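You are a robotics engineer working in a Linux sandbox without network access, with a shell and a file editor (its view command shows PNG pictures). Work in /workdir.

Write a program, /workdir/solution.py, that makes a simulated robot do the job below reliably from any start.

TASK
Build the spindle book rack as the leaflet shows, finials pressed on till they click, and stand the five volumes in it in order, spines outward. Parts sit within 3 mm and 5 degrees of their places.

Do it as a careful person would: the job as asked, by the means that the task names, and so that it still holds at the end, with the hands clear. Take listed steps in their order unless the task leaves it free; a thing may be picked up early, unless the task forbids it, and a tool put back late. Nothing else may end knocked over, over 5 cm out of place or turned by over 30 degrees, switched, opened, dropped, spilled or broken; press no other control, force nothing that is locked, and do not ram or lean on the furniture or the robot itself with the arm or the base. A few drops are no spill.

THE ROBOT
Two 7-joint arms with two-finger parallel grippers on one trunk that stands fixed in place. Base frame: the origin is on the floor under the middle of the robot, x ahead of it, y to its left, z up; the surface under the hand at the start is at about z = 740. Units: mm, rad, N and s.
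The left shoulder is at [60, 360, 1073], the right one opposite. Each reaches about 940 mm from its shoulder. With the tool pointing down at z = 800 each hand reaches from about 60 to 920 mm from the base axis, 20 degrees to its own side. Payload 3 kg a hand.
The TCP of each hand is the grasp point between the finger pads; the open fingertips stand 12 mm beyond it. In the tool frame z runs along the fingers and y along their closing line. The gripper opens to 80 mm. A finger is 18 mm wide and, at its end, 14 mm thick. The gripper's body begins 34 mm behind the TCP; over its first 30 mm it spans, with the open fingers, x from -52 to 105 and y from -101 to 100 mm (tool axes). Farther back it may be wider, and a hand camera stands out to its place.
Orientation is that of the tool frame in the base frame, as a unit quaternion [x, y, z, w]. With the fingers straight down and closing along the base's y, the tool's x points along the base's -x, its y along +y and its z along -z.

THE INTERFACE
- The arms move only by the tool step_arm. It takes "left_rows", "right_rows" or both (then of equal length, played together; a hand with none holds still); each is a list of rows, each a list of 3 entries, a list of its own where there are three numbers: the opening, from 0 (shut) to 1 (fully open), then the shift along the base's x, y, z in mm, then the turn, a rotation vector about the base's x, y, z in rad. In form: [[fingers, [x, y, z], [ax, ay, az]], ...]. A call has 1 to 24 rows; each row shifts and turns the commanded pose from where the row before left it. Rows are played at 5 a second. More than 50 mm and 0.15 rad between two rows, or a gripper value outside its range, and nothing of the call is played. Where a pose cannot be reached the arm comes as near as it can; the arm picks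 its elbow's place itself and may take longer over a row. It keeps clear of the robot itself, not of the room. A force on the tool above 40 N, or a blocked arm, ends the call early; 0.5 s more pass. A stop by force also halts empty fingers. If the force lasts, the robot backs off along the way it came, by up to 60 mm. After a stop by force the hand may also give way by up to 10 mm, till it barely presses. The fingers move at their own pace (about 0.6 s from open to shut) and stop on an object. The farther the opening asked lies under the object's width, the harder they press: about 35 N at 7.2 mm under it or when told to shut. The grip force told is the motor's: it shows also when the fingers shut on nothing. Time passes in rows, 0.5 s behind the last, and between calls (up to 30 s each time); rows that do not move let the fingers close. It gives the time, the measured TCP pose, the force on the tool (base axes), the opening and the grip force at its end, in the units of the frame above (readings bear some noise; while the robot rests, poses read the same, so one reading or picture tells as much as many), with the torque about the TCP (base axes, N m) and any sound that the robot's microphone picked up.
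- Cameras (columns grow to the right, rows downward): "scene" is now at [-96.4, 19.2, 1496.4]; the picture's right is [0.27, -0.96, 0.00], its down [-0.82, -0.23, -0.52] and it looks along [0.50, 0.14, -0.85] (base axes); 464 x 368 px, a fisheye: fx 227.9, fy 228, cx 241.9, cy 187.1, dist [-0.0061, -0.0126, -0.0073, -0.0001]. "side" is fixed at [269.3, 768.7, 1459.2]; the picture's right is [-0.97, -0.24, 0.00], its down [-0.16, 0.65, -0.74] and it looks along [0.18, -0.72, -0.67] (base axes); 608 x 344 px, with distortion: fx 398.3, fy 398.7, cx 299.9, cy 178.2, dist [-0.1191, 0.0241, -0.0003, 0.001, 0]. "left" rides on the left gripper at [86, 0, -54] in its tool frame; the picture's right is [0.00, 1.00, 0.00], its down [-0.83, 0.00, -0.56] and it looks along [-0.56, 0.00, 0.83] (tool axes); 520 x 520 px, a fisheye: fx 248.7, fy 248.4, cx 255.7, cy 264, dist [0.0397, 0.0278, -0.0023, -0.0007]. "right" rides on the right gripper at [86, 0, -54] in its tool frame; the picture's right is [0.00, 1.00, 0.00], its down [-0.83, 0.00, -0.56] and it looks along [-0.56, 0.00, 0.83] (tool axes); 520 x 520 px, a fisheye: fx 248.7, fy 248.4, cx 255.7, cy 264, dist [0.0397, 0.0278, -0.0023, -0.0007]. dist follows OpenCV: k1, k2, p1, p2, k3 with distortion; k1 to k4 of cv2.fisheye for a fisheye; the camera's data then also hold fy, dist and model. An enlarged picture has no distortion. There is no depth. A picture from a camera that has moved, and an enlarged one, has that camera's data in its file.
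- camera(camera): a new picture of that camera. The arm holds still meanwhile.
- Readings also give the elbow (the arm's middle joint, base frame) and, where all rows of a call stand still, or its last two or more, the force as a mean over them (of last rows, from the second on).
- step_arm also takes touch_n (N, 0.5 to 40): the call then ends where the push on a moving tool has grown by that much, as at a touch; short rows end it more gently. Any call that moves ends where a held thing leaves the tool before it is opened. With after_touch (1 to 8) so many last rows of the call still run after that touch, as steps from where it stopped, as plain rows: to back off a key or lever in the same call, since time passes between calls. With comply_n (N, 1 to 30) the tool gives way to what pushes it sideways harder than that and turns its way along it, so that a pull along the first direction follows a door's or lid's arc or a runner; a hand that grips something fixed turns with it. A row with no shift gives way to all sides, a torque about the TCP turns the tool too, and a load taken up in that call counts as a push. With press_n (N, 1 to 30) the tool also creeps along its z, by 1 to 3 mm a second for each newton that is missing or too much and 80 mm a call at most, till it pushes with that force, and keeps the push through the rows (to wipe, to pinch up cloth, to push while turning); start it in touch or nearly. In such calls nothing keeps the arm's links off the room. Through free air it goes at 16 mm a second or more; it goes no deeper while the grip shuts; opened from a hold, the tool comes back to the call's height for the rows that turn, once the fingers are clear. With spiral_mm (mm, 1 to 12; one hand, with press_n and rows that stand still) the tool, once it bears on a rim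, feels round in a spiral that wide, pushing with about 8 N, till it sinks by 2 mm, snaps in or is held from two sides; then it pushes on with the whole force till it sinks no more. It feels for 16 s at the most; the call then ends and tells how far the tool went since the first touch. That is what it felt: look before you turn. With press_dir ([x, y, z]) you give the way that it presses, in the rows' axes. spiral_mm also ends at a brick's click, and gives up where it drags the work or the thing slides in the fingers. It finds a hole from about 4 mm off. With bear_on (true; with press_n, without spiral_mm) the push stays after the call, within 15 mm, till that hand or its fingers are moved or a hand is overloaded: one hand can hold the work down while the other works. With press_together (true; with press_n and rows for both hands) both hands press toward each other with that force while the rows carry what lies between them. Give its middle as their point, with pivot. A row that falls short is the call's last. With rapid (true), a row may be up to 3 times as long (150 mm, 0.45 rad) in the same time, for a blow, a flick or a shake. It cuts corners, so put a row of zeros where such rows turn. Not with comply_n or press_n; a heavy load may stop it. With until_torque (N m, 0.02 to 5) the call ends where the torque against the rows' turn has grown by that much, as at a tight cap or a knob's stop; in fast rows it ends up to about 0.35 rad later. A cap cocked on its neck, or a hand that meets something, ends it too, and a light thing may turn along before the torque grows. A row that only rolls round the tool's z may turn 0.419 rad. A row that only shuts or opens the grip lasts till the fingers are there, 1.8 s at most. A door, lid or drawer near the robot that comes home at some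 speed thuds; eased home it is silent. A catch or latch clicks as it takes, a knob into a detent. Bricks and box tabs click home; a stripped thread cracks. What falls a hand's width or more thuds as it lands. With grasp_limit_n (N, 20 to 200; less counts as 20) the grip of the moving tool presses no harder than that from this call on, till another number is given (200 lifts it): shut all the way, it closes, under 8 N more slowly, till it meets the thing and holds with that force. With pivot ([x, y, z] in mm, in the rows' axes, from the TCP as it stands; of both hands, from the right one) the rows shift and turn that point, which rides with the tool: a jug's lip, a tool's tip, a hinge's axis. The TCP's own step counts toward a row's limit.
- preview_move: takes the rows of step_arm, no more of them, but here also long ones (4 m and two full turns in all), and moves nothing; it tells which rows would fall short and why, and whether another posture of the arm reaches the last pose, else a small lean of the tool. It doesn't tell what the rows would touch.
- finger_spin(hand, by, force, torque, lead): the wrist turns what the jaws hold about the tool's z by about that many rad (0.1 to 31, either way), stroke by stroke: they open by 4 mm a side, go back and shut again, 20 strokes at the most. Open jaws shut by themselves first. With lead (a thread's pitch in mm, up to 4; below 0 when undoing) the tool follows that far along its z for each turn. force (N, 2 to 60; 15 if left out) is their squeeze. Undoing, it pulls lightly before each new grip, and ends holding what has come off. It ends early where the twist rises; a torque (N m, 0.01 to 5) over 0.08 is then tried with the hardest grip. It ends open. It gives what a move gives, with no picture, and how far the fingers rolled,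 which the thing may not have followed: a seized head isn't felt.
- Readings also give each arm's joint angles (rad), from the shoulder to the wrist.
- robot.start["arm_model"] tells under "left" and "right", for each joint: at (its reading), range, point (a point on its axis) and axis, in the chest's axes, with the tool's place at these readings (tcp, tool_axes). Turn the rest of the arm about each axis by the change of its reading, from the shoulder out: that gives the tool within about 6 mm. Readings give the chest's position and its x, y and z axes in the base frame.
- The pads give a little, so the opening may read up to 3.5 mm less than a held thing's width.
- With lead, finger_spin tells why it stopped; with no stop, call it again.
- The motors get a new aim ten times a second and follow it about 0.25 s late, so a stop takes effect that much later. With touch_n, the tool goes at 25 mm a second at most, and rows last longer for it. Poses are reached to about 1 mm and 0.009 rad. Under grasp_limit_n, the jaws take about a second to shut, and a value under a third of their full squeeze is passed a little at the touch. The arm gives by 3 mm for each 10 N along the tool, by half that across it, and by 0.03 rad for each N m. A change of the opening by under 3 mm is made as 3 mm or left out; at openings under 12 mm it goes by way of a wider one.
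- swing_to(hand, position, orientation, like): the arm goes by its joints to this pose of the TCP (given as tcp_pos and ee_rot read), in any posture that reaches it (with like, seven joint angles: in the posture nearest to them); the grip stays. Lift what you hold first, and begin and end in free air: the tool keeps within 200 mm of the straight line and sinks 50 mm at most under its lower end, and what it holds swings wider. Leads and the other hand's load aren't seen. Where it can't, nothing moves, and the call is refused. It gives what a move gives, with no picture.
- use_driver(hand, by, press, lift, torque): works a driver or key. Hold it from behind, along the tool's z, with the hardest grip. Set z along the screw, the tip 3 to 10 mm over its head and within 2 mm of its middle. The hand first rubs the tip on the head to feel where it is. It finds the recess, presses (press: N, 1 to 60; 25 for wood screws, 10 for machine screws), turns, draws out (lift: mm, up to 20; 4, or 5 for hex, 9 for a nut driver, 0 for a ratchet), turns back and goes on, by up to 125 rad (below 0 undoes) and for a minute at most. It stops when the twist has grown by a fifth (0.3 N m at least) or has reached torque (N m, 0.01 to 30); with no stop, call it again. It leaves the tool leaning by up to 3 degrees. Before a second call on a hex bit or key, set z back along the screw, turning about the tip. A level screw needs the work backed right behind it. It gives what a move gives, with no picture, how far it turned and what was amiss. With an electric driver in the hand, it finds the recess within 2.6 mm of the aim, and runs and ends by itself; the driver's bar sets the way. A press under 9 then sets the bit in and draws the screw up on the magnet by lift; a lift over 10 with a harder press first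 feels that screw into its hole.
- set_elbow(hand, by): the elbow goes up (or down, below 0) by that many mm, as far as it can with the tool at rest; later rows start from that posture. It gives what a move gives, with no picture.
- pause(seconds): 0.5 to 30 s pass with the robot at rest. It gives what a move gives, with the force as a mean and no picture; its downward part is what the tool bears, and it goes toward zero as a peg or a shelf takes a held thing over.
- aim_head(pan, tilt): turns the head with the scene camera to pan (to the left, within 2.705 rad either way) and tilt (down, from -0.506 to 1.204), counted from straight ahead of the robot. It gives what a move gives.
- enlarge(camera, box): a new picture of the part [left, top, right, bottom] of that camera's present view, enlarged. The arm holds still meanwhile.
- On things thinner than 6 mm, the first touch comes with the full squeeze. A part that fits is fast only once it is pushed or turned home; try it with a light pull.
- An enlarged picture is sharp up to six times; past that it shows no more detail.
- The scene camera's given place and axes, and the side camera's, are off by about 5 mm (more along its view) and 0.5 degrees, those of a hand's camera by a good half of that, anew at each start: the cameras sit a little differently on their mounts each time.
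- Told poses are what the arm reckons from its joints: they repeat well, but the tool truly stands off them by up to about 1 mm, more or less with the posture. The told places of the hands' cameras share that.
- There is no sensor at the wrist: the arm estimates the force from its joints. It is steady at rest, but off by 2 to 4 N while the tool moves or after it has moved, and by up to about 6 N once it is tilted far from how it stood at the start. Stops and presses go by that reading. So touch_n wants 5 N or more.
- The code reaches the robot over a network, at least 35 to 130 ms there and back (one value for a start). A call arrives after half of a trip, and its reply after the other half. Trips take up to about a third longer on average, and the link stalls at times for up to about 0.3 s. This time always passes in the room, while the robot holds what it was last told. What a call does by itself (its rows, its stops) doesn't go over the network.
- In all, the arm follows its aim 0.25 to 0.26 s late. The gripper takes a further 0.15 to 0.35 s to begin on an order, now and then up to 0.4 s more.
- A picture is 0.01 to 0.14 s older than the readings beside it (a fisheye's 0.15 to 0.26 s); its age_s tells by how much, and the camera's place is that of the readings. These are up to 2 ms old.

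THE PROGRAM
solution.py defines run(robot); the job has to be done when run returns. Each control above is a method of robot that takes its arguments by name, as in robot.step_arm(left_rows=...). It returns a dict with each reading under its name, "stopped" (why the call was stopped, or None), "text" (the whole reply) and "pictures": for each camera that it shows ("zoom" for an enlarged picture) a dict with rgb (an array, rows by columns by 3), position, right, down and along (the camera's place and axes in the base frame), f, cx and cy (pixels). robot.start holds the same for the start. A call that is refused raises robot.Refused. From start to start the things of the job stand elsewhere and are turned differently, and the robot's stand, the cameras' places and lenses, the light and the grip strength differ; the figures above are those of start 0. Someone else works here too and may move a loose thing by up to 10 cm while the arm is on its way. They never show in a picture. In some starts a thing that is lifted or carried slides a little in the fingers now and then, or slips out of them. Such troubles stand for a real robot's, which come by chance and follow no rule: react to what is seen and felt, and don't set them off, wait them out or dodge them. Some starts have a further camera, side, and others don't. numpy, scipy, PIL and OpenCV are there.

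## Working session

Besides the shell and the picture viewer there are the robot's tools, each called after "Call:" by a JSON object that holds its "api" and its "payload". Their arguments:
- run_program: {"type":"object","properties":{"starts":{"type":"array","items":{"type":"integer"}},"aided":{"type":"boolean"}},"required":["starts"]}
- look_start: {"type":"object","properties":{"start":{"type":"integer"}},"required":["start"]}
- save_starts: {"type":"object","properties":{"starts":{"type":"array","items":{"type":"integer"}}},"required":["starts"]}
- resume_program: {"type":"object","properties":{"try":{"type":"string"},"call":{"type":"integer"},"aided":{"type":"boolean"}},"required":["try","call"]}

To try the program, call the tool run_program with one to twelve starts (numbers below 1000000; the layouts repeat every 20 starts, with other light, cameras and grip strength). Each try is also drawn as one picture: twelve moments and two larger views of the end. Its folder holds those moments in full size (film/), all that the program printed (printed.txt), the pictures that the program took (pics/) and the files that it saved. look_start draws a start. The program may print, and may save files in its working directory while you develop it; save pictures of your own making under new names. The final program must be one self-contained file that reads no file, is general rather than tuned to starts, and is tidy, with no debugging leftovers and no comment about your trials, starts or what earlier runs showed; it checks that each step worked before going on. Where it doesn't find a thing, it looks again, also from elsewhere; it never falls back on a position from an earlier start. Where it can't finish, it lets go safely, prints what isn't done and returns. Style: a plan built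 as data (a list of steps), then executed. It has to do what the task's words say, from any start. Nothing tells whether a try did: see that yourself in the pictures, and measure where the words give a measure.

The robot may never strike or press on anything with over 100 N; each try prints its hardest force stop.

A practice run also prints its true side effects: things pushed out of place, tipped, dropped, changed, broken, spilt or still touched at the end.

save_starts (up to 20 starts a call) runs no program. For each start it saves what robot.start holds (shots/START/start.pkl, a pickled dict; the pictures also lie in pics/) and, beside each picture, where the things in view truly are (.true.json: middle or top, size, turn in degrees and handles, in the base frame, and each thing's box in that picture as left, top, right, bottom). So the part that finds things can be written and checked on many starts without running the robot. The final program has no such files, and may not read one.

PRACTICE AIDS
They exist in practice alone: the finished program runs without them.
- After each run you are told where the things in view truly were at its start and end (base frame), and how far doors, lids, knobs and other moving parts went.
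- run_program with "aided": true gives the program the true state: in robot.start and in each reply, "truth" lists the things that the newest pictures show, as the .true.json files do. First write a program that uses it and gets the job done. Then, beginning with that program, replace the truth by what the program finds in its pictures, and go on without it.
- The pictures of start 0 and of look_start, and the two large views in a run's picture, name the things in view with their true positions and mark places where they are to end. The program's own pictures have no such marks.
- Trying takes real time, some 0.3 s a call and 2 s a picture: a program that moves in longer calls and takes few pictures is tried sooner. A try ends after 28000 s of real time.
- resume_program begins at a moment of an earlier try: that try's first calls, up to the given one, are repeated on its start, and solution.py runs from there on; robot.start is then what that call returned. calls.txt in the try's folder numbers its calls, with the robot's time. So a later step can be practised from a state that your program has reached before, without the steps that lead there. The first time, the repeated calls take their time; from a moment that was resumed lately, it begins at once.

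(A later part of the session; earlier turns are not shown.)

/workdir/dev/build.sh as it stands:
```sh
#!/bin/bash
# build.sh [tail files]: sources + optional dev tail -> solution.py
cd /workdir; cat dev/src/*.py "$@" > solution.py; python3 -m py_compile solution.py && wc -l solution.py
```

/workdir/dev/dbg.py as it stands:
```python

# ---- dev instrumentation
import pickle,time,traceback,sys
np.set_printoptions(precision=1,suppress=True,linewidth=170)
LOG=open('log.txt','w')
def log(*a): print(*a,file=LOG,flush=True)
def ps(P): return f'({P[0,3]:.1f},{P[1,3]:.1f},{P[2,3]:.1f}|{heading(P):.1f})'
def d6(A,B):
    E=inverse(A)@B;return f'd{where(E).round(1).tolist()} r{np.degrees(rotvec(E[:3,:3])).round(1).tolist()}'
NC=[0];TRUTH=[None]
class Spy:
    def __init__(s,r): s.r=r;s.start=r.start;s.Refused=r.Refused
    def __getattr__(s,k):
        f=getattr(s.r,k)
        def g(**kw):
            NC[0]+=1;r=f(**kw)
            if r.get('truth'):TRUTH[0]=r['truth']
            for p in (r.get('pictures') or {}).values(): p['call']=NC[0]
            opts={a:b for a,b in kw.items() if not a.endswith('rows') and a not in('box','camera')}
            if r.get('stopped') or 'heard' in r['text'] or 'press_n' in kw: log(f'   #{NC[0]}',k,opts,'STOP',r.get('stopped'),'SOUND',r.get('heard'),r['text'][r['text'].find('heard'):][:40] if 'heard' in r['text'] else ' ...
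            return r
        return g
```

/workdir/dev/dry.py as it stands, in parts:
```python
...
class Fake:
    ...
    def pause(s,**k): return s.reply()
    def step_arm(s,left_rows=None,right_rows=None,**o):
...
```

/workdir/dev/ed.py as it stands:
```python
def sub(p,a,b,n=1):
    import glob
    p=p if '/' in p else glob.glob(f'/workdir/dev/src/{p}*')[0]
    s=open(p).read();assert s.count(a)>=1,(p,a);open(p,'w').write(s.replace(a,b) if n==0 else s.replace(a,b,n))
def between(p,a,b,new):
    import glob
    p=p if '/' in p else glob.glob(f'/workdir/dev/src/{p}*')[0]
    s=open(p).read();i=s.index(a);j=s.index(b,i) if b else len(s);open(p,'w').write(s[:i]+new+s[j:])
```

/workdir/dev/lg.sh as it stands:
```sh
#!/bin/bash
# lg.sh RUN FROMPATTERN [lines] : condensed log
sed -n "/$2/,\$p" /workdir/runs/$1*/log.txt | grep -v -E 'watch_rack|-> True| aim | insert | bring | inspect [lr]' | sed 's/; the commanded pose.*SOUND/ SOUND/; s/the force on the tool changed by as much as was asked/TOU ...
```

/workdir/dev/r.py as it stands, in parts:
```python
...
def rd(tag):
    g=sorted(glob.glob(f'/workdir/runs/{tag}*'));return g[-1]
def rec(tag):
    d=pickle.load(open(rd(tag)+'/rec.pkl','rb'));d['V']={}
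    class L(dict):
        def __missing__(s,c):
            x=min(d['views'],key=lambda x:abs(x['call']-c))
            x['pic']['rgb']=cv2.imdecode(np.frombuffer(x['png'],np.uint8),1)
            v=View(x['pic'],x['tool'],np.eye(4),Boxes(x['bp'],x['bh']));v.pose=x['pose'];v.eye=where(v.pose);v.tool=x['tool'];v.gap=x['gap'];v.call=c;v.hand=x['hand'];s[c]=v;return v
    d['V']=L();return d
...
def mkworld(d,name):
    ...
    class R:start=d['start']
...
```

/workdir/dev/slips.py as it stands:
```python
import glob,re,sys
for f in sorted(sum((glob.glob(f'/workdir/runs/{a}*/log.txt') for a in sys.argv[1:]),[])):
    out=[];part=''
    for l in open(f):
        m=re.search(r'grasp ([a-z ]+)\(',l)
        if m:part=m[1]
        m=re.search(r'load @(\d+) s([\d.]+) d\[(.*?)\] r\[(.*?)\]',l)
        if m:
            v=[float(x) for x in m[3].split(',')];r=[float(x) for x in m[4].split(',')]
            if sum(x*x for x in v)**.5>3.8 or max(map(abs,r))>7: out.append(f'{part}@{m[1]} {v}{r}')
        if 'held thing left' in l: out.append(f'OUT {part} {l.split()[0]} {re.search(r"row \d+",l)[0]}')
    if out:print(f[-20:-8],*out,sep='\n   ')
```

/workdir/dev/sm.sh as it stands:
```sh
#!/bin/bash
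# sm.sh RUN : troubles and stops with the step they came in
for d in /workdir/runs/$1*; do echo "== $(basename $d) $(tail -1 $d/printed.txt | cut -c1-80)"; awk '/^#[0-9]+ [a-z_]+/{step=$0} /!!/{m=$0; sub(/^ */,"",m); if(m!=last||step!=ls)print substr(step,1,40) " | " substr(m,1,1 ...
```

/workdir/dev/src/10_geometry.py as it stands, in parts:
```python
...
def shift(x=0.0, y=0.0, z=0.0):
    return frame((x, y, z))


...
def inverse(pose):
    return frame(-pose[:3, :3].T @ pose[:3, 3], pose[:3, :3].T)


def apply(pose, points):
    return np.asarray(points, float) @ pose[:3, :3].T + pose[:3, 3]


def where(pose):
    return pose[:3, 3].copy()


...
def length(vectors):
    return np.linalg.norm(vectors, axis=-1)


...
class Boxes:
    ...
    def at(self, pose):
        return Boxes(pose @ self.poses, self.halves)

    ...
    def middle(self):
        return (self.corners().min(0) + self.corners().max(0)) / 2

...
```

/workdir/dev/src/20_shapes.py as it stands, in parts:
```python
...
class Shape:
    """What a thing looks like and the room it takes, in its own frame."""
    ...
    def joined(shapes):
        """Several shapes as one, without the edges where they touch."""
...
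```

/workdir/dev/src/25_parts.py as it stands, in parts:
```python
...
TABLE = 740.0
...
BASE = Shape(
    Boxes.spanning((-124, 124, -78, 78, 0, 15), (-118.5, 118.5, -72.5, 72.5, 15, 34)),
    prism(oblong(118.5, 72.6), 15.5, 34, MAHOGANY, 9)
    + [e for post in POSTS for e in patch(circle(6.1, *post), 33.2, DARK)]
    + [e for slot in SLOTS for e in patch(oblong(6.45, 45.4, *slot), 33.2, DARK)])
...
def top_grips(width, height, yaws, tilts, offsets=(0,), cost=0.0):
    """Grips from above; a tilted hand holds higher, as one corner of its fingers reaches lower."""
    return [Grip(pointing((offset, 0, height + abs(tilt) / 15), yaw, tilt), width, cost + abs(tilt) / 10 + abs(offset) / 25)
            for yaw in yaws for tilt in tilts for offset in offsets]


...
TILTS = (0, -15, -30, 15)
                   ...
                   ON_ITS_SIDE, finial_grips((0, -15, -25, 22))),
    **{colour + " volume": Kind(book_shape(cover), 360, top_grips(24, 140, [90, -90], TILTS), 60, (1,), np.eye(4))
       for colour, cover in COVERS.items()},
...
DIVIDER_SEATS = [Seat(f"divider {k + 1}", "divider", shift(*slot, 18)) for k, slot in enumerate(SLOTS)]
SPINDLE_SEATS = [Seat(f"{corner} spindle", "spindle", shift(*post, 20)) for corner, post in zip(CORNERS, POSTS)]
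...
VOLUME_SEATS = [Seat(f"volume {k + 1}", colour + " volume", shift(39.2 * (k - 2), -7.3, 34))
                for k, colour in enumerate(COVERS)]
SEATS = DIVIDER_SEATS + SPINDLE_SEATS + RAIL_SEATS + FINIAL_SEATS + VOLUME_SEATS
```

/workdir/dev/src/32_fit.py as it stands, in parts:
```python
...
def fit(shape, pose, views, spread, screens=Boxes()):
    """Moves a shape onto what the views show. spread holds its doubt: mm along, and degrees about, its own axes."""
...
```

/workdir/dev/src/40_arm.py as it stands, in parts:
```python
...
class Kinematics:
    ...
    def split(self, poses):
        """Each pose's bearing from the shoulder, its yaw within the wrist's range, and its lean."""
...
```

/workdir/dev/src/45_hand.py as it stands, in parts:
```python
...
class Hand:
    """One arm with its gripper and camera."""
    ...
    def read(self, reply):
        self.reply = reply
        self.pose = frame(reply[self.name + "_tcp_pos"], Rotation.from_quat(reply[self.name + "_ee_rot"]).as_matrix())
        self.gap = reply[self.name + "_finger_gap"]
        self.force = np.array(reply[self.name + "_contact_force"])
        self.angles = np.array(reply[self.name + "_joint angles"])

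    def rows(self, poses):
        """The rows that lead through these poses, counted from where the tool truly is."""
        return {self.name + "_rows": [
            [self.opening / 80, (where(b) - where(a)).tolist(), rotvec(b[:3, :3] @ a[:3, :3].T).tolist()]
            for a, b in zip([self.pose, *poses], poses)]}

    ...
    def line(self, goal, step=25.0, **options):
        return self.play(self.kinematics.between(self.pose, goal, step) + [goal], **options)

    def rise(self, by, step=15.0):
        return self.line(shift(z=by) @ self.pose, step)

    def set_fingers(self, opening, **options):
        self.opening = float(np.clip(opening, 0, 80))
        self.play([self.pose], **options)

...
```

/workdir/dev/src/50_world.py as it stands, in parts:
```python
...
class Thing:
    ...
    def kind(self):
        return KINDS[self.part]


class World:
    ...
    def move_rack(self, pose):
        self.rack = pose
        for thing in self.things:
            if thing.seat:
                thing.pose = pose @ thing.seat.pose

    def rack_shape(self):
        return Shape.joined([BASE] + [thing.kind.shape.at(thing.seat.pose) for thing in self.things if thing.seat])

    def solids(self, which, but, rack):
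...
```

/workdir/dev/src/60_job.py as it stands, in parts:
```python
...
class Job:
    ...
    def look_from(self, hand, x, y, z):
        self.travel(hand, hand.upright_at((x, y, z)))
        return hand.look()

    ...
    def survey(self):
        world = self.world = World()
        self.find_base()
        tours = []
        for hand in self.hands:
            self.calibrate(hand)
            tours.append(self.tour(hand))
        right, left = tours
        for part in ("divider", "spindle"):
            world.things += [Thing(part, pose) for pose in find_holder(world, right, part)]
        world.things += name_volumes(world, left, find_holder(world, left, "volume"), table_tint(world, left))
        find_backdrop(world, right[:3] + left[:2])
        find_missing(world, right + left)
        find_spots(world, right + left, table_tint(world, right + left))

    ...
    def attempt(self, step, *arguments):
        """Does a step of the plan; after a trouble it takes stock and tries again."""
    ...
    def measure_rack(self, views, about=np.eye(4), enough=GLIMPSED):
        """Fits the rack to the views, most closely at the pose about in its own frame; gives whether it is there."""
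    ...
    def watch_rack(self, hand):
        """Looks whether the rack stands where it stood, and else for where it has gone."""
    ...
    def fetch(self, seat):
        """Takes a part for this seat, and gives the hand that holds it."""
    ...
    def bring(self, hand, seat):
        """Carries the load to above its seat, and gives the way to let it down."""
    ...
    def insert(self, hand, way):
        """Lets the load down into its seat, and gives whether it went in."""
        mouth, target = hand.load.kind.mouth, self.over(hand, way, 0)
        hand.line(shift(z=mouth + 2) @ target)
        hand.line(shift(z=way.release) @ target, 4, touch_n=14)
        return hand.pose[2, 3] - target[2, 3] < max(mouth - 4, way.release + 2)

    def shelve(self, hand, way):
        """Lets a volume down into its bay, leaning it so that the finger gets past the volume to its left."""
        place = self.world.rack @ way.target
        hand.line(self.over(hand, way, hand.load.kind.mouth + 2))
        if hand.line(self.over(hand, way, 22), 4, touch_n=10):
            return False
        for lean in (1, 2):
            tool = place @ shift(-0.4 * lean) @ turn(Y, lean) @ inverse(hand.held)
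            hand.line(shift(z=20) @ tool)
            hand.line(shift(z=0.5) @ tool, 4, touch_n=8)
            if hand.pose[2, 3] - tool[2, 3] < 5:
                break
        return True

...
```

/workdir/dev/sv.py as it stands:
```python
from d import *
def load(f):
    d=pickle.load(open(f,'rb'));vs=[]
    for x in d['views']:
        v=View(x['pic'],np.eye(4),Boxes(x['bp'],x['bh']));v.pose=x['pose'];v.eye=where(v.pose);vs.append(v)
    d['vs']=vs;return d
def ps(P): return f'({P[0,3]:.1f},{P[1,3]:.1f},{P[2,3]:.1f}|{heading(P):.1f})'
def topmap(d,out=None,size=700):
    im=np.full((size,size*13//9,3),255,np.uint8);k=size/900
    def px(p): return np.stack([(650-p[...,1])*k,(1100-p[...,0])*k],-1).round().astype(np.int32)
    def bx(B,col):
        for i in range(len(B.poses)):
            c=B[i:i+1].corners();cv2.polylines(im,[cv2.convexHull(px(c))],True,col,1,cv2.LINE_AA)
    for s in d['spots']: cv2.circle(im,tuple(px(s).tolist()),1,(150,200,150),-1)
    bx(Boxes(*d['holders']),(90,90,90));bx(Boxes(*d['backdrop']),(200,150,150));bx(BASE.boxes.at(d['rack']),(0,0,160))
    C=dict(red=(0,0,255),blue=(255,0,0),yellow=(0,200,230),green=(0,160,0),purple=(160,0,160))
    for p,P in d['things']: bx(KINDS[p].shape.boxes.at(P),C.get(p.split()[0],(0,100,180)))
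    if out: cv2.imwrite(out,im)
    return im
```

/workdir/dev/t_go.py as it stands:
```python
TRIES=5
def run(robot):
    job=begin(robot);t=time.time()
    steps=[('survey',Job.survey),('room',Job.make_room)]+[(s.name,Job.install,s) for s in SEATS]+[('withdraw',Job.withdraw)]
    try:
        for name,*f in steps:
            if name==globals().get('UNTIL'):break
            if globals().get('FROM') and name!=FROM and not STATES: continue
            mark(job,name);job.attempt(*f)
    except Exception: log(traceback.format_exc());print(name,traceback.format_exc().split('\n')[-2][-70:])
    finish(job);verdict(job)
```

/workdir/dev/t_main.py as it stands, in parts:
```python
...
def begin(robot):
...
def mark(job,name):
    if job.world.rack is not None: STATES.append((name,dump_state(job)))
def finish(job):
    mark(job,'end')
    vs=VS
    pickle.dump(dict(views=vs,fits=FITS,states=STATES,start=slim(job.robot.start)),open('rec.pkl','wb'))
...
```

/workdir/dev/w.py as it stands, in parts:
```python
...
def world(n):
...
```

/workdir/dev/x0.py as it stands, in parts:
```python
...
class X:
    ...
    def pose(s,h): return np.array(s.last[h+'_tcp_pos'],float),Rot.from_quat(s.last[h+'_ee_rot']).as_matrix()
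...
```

```bash
cd /workdir/dev; python3 - <<'E'
from ed import *
sub('25','top_grips(24, 140, [90, -90], TILTS)','top_grips(24, 136, [90, -90], TILTS)')
sub('50','''    def rack_shape(self):
        return Shape.joined([BASE] + [thing.kind.shape.at(thing.seat.pose) for thing in self.things if thing.seat])
''','''    def rack_shape(self, seats=SEATS):
        return Shape.joined([BASE] + [thing.kind.shape.at(thing.seat.pose) for thing in self.things if thing.seat in seats])
''')
sub('60','''        world = self.world
        found = fit(world.rack_shape().at(inverse(about)), world.rack @ about, views, (2, 2, 0.6, 0, 0, 0.8),
                    world.screens(rack=False))
''','''        world = self.world
        firm = [seat for seat in SEATS if seat not in VOLUME_SEATS]
        screens = world.screens(BASE, *map(world.seated, firm))
        found = fit(world.rack_shape(firm).at(inverse(about)), world.rack @ about, views, (2, 2, 0.6, 0, 0, 0.8), screens)
''')
between('60','    def shelve(','        for lean in (1, 2):','''    def shelve(self, hand, way):
        """Feels a volume into its bay and lets it down, leaning it so that the finger gets past the volume to its left."""
        mouth = hand.load.kind.mouth
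        for aside in (0, 2, -2, 4, -4):
            place = self.world.rack @ way.target @ shift(aside)
            hand.line(place @ shift(z=mouth + 2) @ inverse(hand.held))
            if not hand.line(place @ shift(z=24) @ inverse(hand.held), 4, touch_n=10):
                break
            hand.rise(5)
        else:
            return False
''')
sub('60','hand.line(shift(z=20) @ tool)\n            hand.line(shift(z=0.5)','hand.line(shift(z=22) @ tool)\n            hand.line(shift(z=0.5)')
E
cat res.py; python3 res.py 040_start118 'volume 2'; ./build.sh dev/dbg.py dev/t_main.py dev/resume.py dev/t_go.py
```

```text
# res.py RUN STEPNAME -> dev/resume.py with the embedded state; prints the call number
import pickle,glob,sys,zlib,base64
run=sorted(glob.glob(f'/workdir/runs/{sys.argv[1]}*'))[-1];d=pickle.load(open(run+'/rec.pkl','rb'))
s=[s for n,s in d['states'] if n==sys.argv[2]][-1]
open('/workdir/dev/resume.py','w').write(f"RESUME={base64.b64encode(zlib.compress(pickle.dumps(dict(state=s,start=d['start']))))!r}\nFROM={sys.argv[2]!r}\n")
print(run.split('/')[-1],s['call'])
040_start118 833
2164 solution.py
```

```bash
cd /workdir/dev; python3 - <<'E'
from ed import *
sub('60','place @ shift(z=24) @','place @ shift(z=26) @')
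sub('60','hand.line(shift(z=22) @ tool)\n            hand.line(shift(z=0.5)','hand.line(shift(z=24) @ tool)\n            hand.line(shift(z=0.5)')
E
./build.sh dev/dbg.py dev/t_main.py dev/resume.py dev/t_go.py
```

```text
2164 solution.py
```

Call:
{"api": "resume_program", "payload": {"try": "040_start118", "call": 833, "aided": true}}

```text
start 118: the program ran to its end; ended at 1671 s after 392 calls; force stops 0; side effects: none; picture: runs/042_start118/film.png
truly, at the start (base frame, mm): rack base middle [658.0, 18.0, 757.0], turned -93.0 degrees; spindle middle [745.0, -160.0, 796.0], turned 0.0 degrees; spindle middle [745.0, -210.0, 796.0], turned 0.0 degrees; spindle middle [745.0, -260.0, 796.0], turned 0.0 degrees; spindle middle [745.0, -310.0, 796.0], turned 0.0 degrees; long rail middle [531.0, -61.0, 747.0], turned -95.0 degrees; short rail middle [435.0, 174.0, 747.0], turned -164.0 degrees; short rail middle [475.0, -75.0, 747.0], turned -11.0 degrees; divider middle [649.0, -168.0, 784.0], turned -93.0 degrees; divider middle [647.0, -215.0, 784.0], turned -93.0 degrees; divider middle [644.0, -263.0, 784.0], turned -93.0 degrees; divider middle [642.0, -311.0, 784.0], turned -93.0 degrees; red volume middle [713.0, 331.0, 817.0], turned -90.0 degrees; blue volume middle [577.0, 232.0, 817.0], turned -90.0 degrees; yellow volume middle [713.0, 265.0, 817.0], turned -90.0 degrees; green volume middle [713.0, 199.0, 817.0], turned -90.0 degrees
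truly, at the end (base frame, mm): rack base middle [645.0, 19.0, 757.0], turned -93.0 degrees; spindle middle [584.0, -80.0, 808.0], turned 12.0 degrees; spindle middle [595.0, 123.0, 808.0], turned 42.0 degrees; spindle middle [696.0, -86.0, 808.0], turned 11.0 degrees; spindle middle [706.0, 117.0, 808.0], turned 57.0 degrees; long rail middle [701.0, 16.0, 839.0], turned -93.0 degrees; short rail middle [640.0, -83.0, 839.0], turned -93.0 degrees; short rail middle [651.0, 120.0, 839.0], turned -93.0 degrees; divider middle [634.0, -40.0, 796.0], turned -93.0 degrees; divider middle [636.0, -1.0, 796.0], turned -93.0 degrees; divider middle [638.0, 39.0, 796.0], turned -93.0 degrees; divider middle [640.0, 78.0, 796.0], turned -93.0 degrees; red volume middle [640.0, 99.0, 845.0], turned -93.0 degrees; blue volume middle [641.0, 57.0, 845.0], turned -93.0 degrees; yellow volume middle [636.0, 17.0, 845.0], turned -93.0 degrees; green volume middle [636.0, -21.0, 845.0], turned -93.0 degrees
off: volume 2:[1.5, 2.0, 0.0]t0 volume 3:[2.5, -0.9, 0.0]t0 2 clicks 0 175 MB
```

```bash
cd /workdir/dev; ./sm.sh 042; python3 slips.py 042; ./lg.sh 042 'install volume 2' 90 150
```

```text
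== 042_start118 off: volume 2:[1.5, 2.0, 0.0]t0 volume 3:[2.5, -0.9, 0.0]t0 2 clicks 0 175 MB
#833 install volume 2 | !! the blue volume did not come along
#904 install volume 2 | !! the blue volume did not come along
#1026 install volume 4 | !! the green volume did not come along
#1093 install volume 4 | !! the green volume did not come along
042_start118
   OUT blue volume #843 row 5
   OUT blue volume #913 row 5
   OUT green volume #1036 row 5
   OUT green volume #1102 row 5
#833 install volume 2
 #833 grasp blue volume(576.4,232.0,746.0|-90.0) Way[left c3.2 [576.0, 232.0, 882.0] yaw0 lean[0.0, 0.0] rel0.0]
  resting @839 s0.92 d[-0.7, 0.9, -0.2] r[0.0, 0.0, -0.0]
  -> None gap23.8 
   #843 step_arm {} STOP stopped in row 5 (left hand): the held thing left the tool SOUND None 
 !! the blue volume did not come along
#843 recover
 #844 look_round
   #849 lift_elbow left (161.0,719.9,1019.9|-105.0) q [-0.7, -0.6, -0.6] -> [-1.1, -0.5, -0.2] plan [-1.3, -0.5, 0.0] 0.4
   #855 lift_elbow right (624.7,-0.2,999.9|-179.8) q [-0.1, 0.6, 0.9] -> [0.1, 0.5, 0.6] plan [0.6, 0.4, 0.0] 0.7
   #858 swing_back right (624.9,-0.3,1000.4|-179.8) q [0.1, 0.5, 0.6] -> [0.6, 0.4, 0.0] plan [0.6, 0.4, 0.0] 0.2
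   #883 lift_elbow right (159.8,-720.0,1020.0|104.8) q [-0.6, -0.6, -0.7] -> [-1.0, -0.5, -0.3] plan [-1.3, -0.5, -0.0] 0.8
   #889 lift_elbow left (623.8,38.1,1000.6|-179.8) q [-0.1, 0.5, 0.7] -> [0.0, 0.4, 0.6] plan [0.5, 0.4, 0.0] 0.1
   #892 swing_back left (623.9,38.1,1000.5|-179.8) q [0.0, 0.4, 0.6] -> [0.5, 0.4, 0.0] plan [0.5, 0.4, 0.0] 0.5
#904 install volume 2
 #904 grasp blue volume(574.6,233.6,746.0|-90.1) Way[left c3.2 [575.0, 234.0, 882.0] yaw-0 lean[0.0, 0.0] rel0.0]
  resting @909 s0.92 d[-0.3, 1.0, -0.6] r[0.0, 0.0, 0.1]
  -> None gap23.8 
   #913 step_arm {} STOP stopped in row 5 (left hand): the held thing left the tool SOUND None 
 !! the blue volume did not come along
#913 recover
 #914 look_round
   #919 lift_elbow left (160.2,719.6,1019.8|-105.1) q [-0.6, -0.6, -0.7] -> [-0.9, -0.5, -0.4] plan [-1.3, -0.5, 0.0] 0.4
   #925 lift_elbow right (623.9,-2.1,1000.0|180.0) q [0.1, 0.5, 0.6] -> [0.3, 0.4, 0.3] plan [0.6, 0.4, -0.0] 0.4
   #955 lift_elbow left (624.4,38.9,1000.4|179.9) q [0.1, 0.4, 0.5] -> [0.4, 0.4, 0.1] plan [0.5, 0.4, 0.0] 0.4
#967 install volume 2
 #967 grasp blue volume(575.6,232.3,746.0|-89.8) Way[left c3.2 [576.0, 232.0, 882.0] yaw0 lean[0.0, 0.0] rel0.0]
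  resting @972 s0.93 d[-0.2, 1.1, -0.5] r[0.0, 0.0, 0.4]
  -> None gap23.8 
   load @980 s0.83 d[0.1, 0.9, 0.3] r[0.1, -0.0, -0.0] T[-1.4, -1.3, 0.0] y0 t0
   re_rack @980 s0.69 d[0.4, 0.0, -0.0] r[0.0, 0.0, -0.3] T[0.8, 0.7, 1.2] y0 t0
  -> Way[left c1.8 [639.0, 58.0, 910.0] yaw-3 lean[-0.0, -0.0] rel1]  
  load @985 s0.86 d[0.2, -2.0, 0.5] r[-0.6, -0.2, -0.1] T[0.1, -1.2, -0.7] y0 t0
  re_rack @985 s0.65 d[-0.1, 0.4, -0.7] r[0.0, 0.0, 0.3] T[0.2, 0.7, 1.9] y-0 t0
  load @988 s0.85 d[0.1, -0.1, 0.0] r[-0.0, -0.1, -0.1] T[0.5, -1.3, 0.2] y-0 t1
  re_rack @988 s0.66 d[0.1, -0.1, -0.2] r[0.0, 0.0, -0.1] T[0.4, 0.8, 2.1] y-0 t0
 #988 shelve left Way[left c1.8 [639.0, 58.0, 910.0] yaw-3 lean[-0.0, -0.0] rel1]
  re_rack @996 s0.61 d[-0.3, 0.1, 0.2] r[0.0, 0.0, 0.2] T[0.1, 0.4, 1.9] y-0 t0
  inspect @996 s0.84 d[0.5, 0.7, 1.5] r[-0.3, -0.2, -0.1] T[1.6, -1.1, 1.9] y-0 t0
  -> (0.5,0.7,1.5|-0.1)  
#996 install volume 3
 #996 grasp yellow volume(712.4,265.0,746.0|-90.0) Way[left c3.5 [712.0, 265.0, 882.0] yaw0 lean[0.0, 0.0] rel0.0]
  resting @1002 s0.94 d[-1.0, 1.2, -0.9] r[0.0, 0.0, -0.1]
  -> None gap23.8 
   load @1010 s0.88 d[-0.2, 0.2, 0.6] r[-0.1, 0.1, -0.0] T[-0.6, -1.2, 0.4] y0 t0
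   re_rack @1010 s0.69 d[0.5, -0.7, -0.1] r[0.0, 0.0, -0.4] T[0.8, 0.9, 1.9] y0 t0
  -> Way[left c1.9 [637.0, 19.0, 909.0] yaw-3 lean[0.0, -0.0] rel1]  
  load @1015 s0.75 d[0.0, 0.1, -0.0] r[-0.1, -0.0, 0.2] T[-1.2, -1.2, 0.4] y-0 t0
  re_rack @1015 s0.63 d[-0.3, 0.2, -0.4] r[0.0, 0.0, 0.4] T[0.7, 0.6, 2.3] y-0 t0
  load @1018 s0.76 d[-0.2, -0.1, -0.0] r[-0.0, 0.1, -0.0] T[-0.9, -1.0, 0.2] y-1 t1
  re_rack @1018 s0.64 d[0.2, 0.3, -0.2] r[0.0, 0.0, -0.0] T[0.4, 0.8, 2.5] y-0 t0
 #1018 shelve left Way[left c1.9 [637.0, 19.0, 909.0] yaw-3 lean[0.0, -0.0] rel1]
  re_rack @1026 s0.62 d[-0.3, -0.0, 0.1] r[0.0, 0.0, 0.1] T[0.4, 0.5, 2.4] y-0 t0
  inspect @1026 s0.79 d[0.4, 1.9, 0.2] r[0.4, 0.0, -0.0] T[-1.3, -1.8, 2.4] y-0 t0
  -> (0.4,1.9,0.2|-0.0)  
#1026 install volume 4
 #1026 grasp green volume(712.4,199.0,746.0|-90.0) Way[left c5.5 [712.0, 199.0, 883.0] yaw0 lean[0.0, 15.0] rel0.0]
  resting @1032 s0.87 d[-0.8, 0.4, -0.5] r[0.0, 0.0, -0.0]
  -> None gap23.8 
   #1036 step_arm {} STOP stopped in row 5 (left hand): the held thing left the tool SOUND None 
 !! the green volume did not come along
#1036 recover
 #1037 look_round
   #1042 lift_elbow left (160.5,720.0,1020.4|-105.1) q [-0.7, -0.6, -0.6] -> [-0.8, -0.5, -0.5] plan [-1.3, -0.5, 0.0] 0.5
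   #1052 lift_elbow right (514.7,-72.0,999.8|-179.8) q [0.0, 0.1, 0.5] -> [0.0, 0.1, 0.5] plan [0.6, 0.1, -0.0] 0.0
   #1055 swing_back right (514.7,-72.0,999.8|-179.8) q [0.0, 0.1, 0.5] -> [0.5, 0.1, 0.0] plan [0.6, 0.1, -0.0] 0.2
   #1076 lift_elbow right (159.6,-719.8,1019.8|105.0) q [-0.6, -0.6, -0.7] -> [-1.0, -0.5, -0.3] plan [-1.3, -0.5, 0.0] 0.7
#1093 install volume 4
 #1093 grasp green volume(712.3,198.2,746.0|-89.6) Way[left c5.4 [712.0, 198.0, 883.0] yaw0 lean[-0.0, 15.0] rel0.0]
  resting @1098 s0.86 d[-1.1, 1.2, -0.6] r[0.0, 0.0, -0.4]
  -> None gap23.8 
   #1102 step_arm {} STOP stopped in row 5 (left hand): the held thing left the tool SOUND None 
 !! the green volume did not come along
#1102 recover
 #1103 look_round
   #1113 lift_elbow right (624.8,-1.7,1000.4|-179.8) q [0.1, 0.5, 0.6] -> [0.3, 0.5, 0.4] plan [0.6, 0.4, 0.0] 0.8
   #1147 lift_elbow left (514.6,108.7,999.7|179.8) q [0.0, 0.0, 0.5] -> [0.0, 0.0, 0.5] plan [0.5, 0.0, -0.0] 0.0
   #1150 swing_back left (514.6,108.7,999.7|179.8) q [0.0, 0.0, 0.5] -> [0.0, 0.0, 0.5] plan [0.5, 0.0, -0.0] 0.0
#1158 install volume 4
 #1158 grasp green volume(712.2,198.8,746.0|-89.3) Way[left c5.4 [712.0, 199.0, 883.0] yaw1 lean[0.0, 15.0] rel0.0]
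  resting @1163 s0.86 d[-1.1, 0.7, -0.6] r[0.0, 0.0, -0.5]
  -> None gap23.8 
   load @1171 s0.90 d[-0.0, -1.7, 0.3] r[-0.6, 0.0, -0.1] T[0.8, -1.0, -0.4] y0 t0
   re_rack @1171 s0.71 d[0.5, -0.5, 0.1] r[0.0, 0.0, -0.2] T[1.0, 1.0, 2.3] y-0 t0
  -> Way[left c1.9 [635.0, -20.0, 909.0] yaw-3 lean[-0.0, 15.0] rel1]  
  load @1176 s0.88 d[-0.2, 0.3, 0.2] r[0.1, 0.0, 0.0] T[0.9, -1.6, 0.5] y0 t1
  re_rack @1176 s0.64 d[-0.7, 0.9, -0.2] r[0.0, 0.0, -0.2] T[-0.1, 0.4, 2.5] y0 t0
  load @1179 s0.89 d[0.1, -0.1, 0.0] r[-0.0, -0.1, -0.1] T[0.8, -0.8, 0.3] y-0 t1
  re_rack @1179 s0.64 d[0.0, -0.5, 0.3] r[0.0, 0.0, 0.6] T[0.7, 0.3, 2.3] y-1 t0
  load @1182 s0.88 d[0.1, 0.3, -0.1] r[0.1, -0.0, -0.0] T[0.3, -0.9, 0.1] y0 t0
```

```bash
cd /workdir/dev; cat > stats.py <<'E'
import glob,re,sys,numpy as np
np.set_printoptions(precision=1,suppress=True)
S={}
for f in sorted(sum((glob.glob(f'/workdir/runs/{a}*/log.txt') for a in sys.argv[1:]),[])):
    step=''
    for l in open(f):
        m=re.match(r'#\d+ install (.*)',l)
        if m:step=re.search('divider|spindle|rail|finial|volume',m[1])[0]
        m=re.search(r'(re_rack|load|inspect) @(\d+) s([\d.]+) d\[(.*?)\].*T\[(.*?)\]',l)
        if m and step:
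            v=[float(x) for x in m[5].split(',')]
            if max(map(abs,v))<8:S.setdefault((m[1],step),[]).append(v+[float(m[3])*10])
for k in sorted(S):
    a=np.array(S[k]);print(k,len(a),'mean',a.mean(0),'sd',a.std(0),'max',np.abs(a).max(0)[:3],'min s',a[:,3].min())
E
python3 stats.py 039 040 041
```

```text
('inspect', 'divider') 82 mean [1.  0.1 0.  6.6] sd [0.7 0.6 0.4 0.5] max [2.7 1.5 1.1] min s 5.5
('inspect', 'rail') 89 mean [ 0.2 -0.   0.3  7.1] sd [0.9 0.7 0.9 0.5] max [2.6 1.7 4.8] min s 6.0
('inspect', 'spindle') 85 mean [ 0.5  0.3 -0.   6.1] sd [0.6 0.7 0.5 1. ] max [2.1 2.  1.6] min s 3.9000000000000004
('inspect', 'volume') 52 mean [ 0.2  0.  -0.2  8.5] sd [1.1 1.1 0.8 0.5] max [2.8 3.  1.8] min s 7.5
('load', 'divider') 314 mean [ 0.9 -0.  -0.2  6.3] sd [0.7 0.5 0.7 0.9] max [3.2 1.5 6.3] min s 4.3
('load', 'rail') 181 mean [ 0.2  0.  -0.1  8. ] sd [0.7 0.6 1.1 0.6] max [2.3 1.8 3.6] min s 6.1
('load', 'spindle') 261 mean [0.1 0.2 0.5 6.1] sd [0.7 0.6 0.8 0.8] max [2.  1.8 3. ] min s 2.8000000000000003
('load', 'volume') 190 mean [-0.4 -0.2 -0.1  8.4] sd [0.9 0.5 0.7 0.5] max [1.9 1.6 1.7] min s 7.0
('re_rack', 'divider') 398 mean [1.  0.4 0.1 7.9] sd [0.6 0.6 0.4 0.7] max [2.9 1.9 1.2] min s 6.0
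('re_rack', 'finial') 139 mean [0.1 0.3 0.7 6.7] sd [0.9 0.7 0.5 0.6] max [2.9 2.2 2. ] min s 4.9
('re_rack', 'rail') 287 mean [0.2 0.3 0.3 6.4] sd [1.1 0.8 0.5 0.6] max [2.9 2.3 1.4] min s 5.0
('re_rack', 'spindle') 349 mean [0.5 0.6 0.2 7. ] sd [0.7 0.8 0.6 0.7] max [3.1 3.1 2.1] min s 5.2
('re_rack', 'volume') 319 mean [ 0.6  0.4 -0.   6. ] sd [1.  0.6 0.8 0.7] max [2.7 2.6 2.3] min s 4.3
```

```bash
cd /workdir/dev; cat > ../tmp/v1.py <<'E'
import sys,re;sys.path.insert(0,'/workdir/dev')
from r import *
firm=[s for s in SEATS if s not in VOLUME_SEATS];R={}
for tag in sys.argv[1:]:
    d=rec(tag);L=open(rd(tag)+'/log.txt').read().split('\n');T=None;k=None;last=None
    for l in L:
        m=re.match(r'#\d+ install (volume \d)',l)
        if m and T is not None:
            W,h=mkworld(d,m[1]);true=where(W.rack)+T;seat=[s for s in SEATS if s.name==m[1]][0];k=1
            W.things=[t for t in W.things if t.part!=seat.part]
        m=re.search(r'load @(\d+) .*T\[(.*?)\]',l)
        if m: TL=np.array(eval(m[2]))
        m=re.search(r're_rack @(\d+) .*T\[(.*?)\]',l)
        if m: T=np.array(eval(m[2]));last=int(m[1])
        if ' shelve ' in l and k:
            v=d['V'][last];k=None
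            for name,seats,z,sz in(('old',SEATS,None,.6),('nobooks',firm,None,.6),('anch',firm,740,.6),('anch.3',firm,740,.3),('anch0',firm,740,0),('anchbooks',SEATS,740,.3)):
                P=W.rack if z is None else shift(z=z-W.rack[2,3])@W.rack
                sc=W.screens(BASE,*map(W.seated,seats))
                for _ in range(2):
                    f=fit(W.rack_shape(seats).at(inverse(seat.pose)),P@seat.pose,[v],(2,2,sz,0,0,.8),sc);P=f.pose@inverse(seat.pose)
                    Q=P
                    if z:P=shift(z=z-P[2,3])@P
                e=W.rack[:3,:3].T@(true-where(Q));R.setdefault(name,[]).append([*e,f.support])
for k,a in R.items():a=np.array(a);print(k,len(a),a.mean(0),a.std(0),np.abs(a).max(0),a[:,3].min())
E
export OMP_NUM_THREADS=1; time python3 ../tmp/v1.py 039_start105 039_start106 039_start107 039_start108 039_start110 040_start113 040_start114 040_start117 040_start118 040_start119 041_start124 041_start129 041_start135
```

```text
old 66 [-0.22  0.72  0.    0.57] [0.69 0.69 0.84 0.05] [2.52 3.17 2.23 0.68] 0.45594202430502884
nobooks 66 [-0.4   0.59  0.22  0.58] [0.65 0.67 0.86 0.05] [1.83 2.31 2.7  0.69] 0.4170565256258337
anch 66 [-0.33  0.64  0.17  0.58] [0.66 0.63 0.39 0.05] [1.67 2.31 1.36 0.69] 0.4216875681063024
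anch.3 66 [-0.29  0.66  0.07  0.58] [0.69 0.63 0.18 0.05] [1.9  2.29 0.96 0.69] 0.42203591509563165
anch0 66 [-0.27  0.7   0.01  0.58] [0.73 0.66 0.12 0.05] [1.95 2.3  0.97 0.68] 0.4387799704947123
anchbooks 66 [-0.11  0.82  0.03  0.56] [0.81 0.77 0.22 0.05] [2.44 3.28 1.16 0.68] 0.45342603266633896
real	1m10.233s
user	1m8.250s
sys	0m1.184s
```

```bash
cd /workdir/dev; python3 - <<'E'
from ed import *
between('60','    def measure_rack(','    def watch_rack(','''    def measure_rack(self, views, about=np.eye(4), enough=0.33):
        """Fits the rack to the views, most closely at the pose about in its own frame; gives whether it is there."""
        world = self.world
        firm = [seat for seat in SEATS if seat not in VOLUME_SEATS]
        start = shift(z=TABLE - world.rack[2, 3]) @ world.rack @ about
        found = fit(world.rack_shape(firm).at(inverse(about)), start, views, (2, 2, 0.6, 0, 0, 0.8),
                    world.screens(BASE, *map(world.seated, firm)))
        if found.support > enough:
            world.move_rack(found.pose @ inverse(about))
        return found.support > enough

''')
E
cat > t_drop.py <<'E'
# dev: lets parts go on their way, to see how they land
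DROP={}
def dropper(job):
    _play=Hand.play
    def play(h,poses,**o):
        if h.load and DROP.get('at') is not None and len(poses)>8 and not o and sys._getframe(1).f_code.co_name=='move':
            k=max(1,int(DROP.pop('at')*min(len(poses),22)));rows=h.rows(poses[:k+3][:24]);R=rows[h.name+'_rows']
            for r in R[max(0,k-2):]:r[0]=min(1,(h.width+5)/80)
            P=h.load.kind.shape.boxes.at(poses[k-1]@h.held).middle();h.read(h.robot.step_arm(**rows));h.play([h.pose]);h.robot.pause(seconds=1.5)
            log('DROPPED',h.load.part,'row',k,'of',len(poses),'over',P.round());return 'dropped'
        return _play(h,poses,**o)
    Hand.play=play
E
cat > t_x.py <<'E'
TRIES=2
def run(robot):
    job=begin(robot);dropper(job);rng=np.random.default_rng(int(abs(robot.start['right_tcp_pos'][0])*10));out=[]
    try:
        job.attempt(Job.survey);job.attempt(Job.make_room);W=job.world
        for group in (DIVIDER_SEATS,SPINDLE_SEATS,VOLUME_SEATS[:4]):
            drops=rng.choice(4,2,replace=False)
            for k,seat in enumerate(group):
                mark(job,seat.name)
                if k not in drops:
                    if group[0].part=='divider' or k<max(drops): 
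                        try: job.place(seat)
                        except Trouble as e:
                            log('skip',e)
                            for h in job.hands:
                                if h.load: h.set_fingers(40);W.things.remove(h.load);h.load=None
                    continue
                before=job.robot.camera(camera='scene')['truth']
                try:
                    hand=job.fetch(seat);th=hand.load;DROP['at']=rng.uniform(.1,1);job.bring(hand,seat)
                except Trouble as e: log('e',e)
                for h in job.hands:
                    if h.load: W.things.remove(h.load);h.load=None;h.set_fingers(80)
                h=job.hands[0 if group is not VOLUME_SEATS[:4] and 'volume' not in seat.part else 1];h.set_fingers(80);x,y,_=where(W.rack)
                vs=[job.look_from(h,x+dx,y+dy*h.side,1000) for dx,dy in((-20,20),(-130,90),(-10,250))]
                T=job.robot.camera(camera='scene')['truth'];log('LOOK',[v.call for v in vs])
                for t in T:
                    if t['name']!='rack base' and not any(b['name']==t['name'] and length(np.subtract(b['centre'],t['centre']))<6 for b in before):
                        log('LANDED',t['name'],apply(inverse(W.rack),t['centre']).round(),'tilt',t['tilt'],t['foot_top_z'],t['centre'],t['yaw'])
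    except Exception: log(traceback.format_exc());print(traceback.format_exc().split('\n')[-2][-70:])
    finish(job)
E
./build.sh dev/dbg.py dev/t_main.py dev/t_drop.py dev/t_x.py
```

```text
2195 solution.py
```

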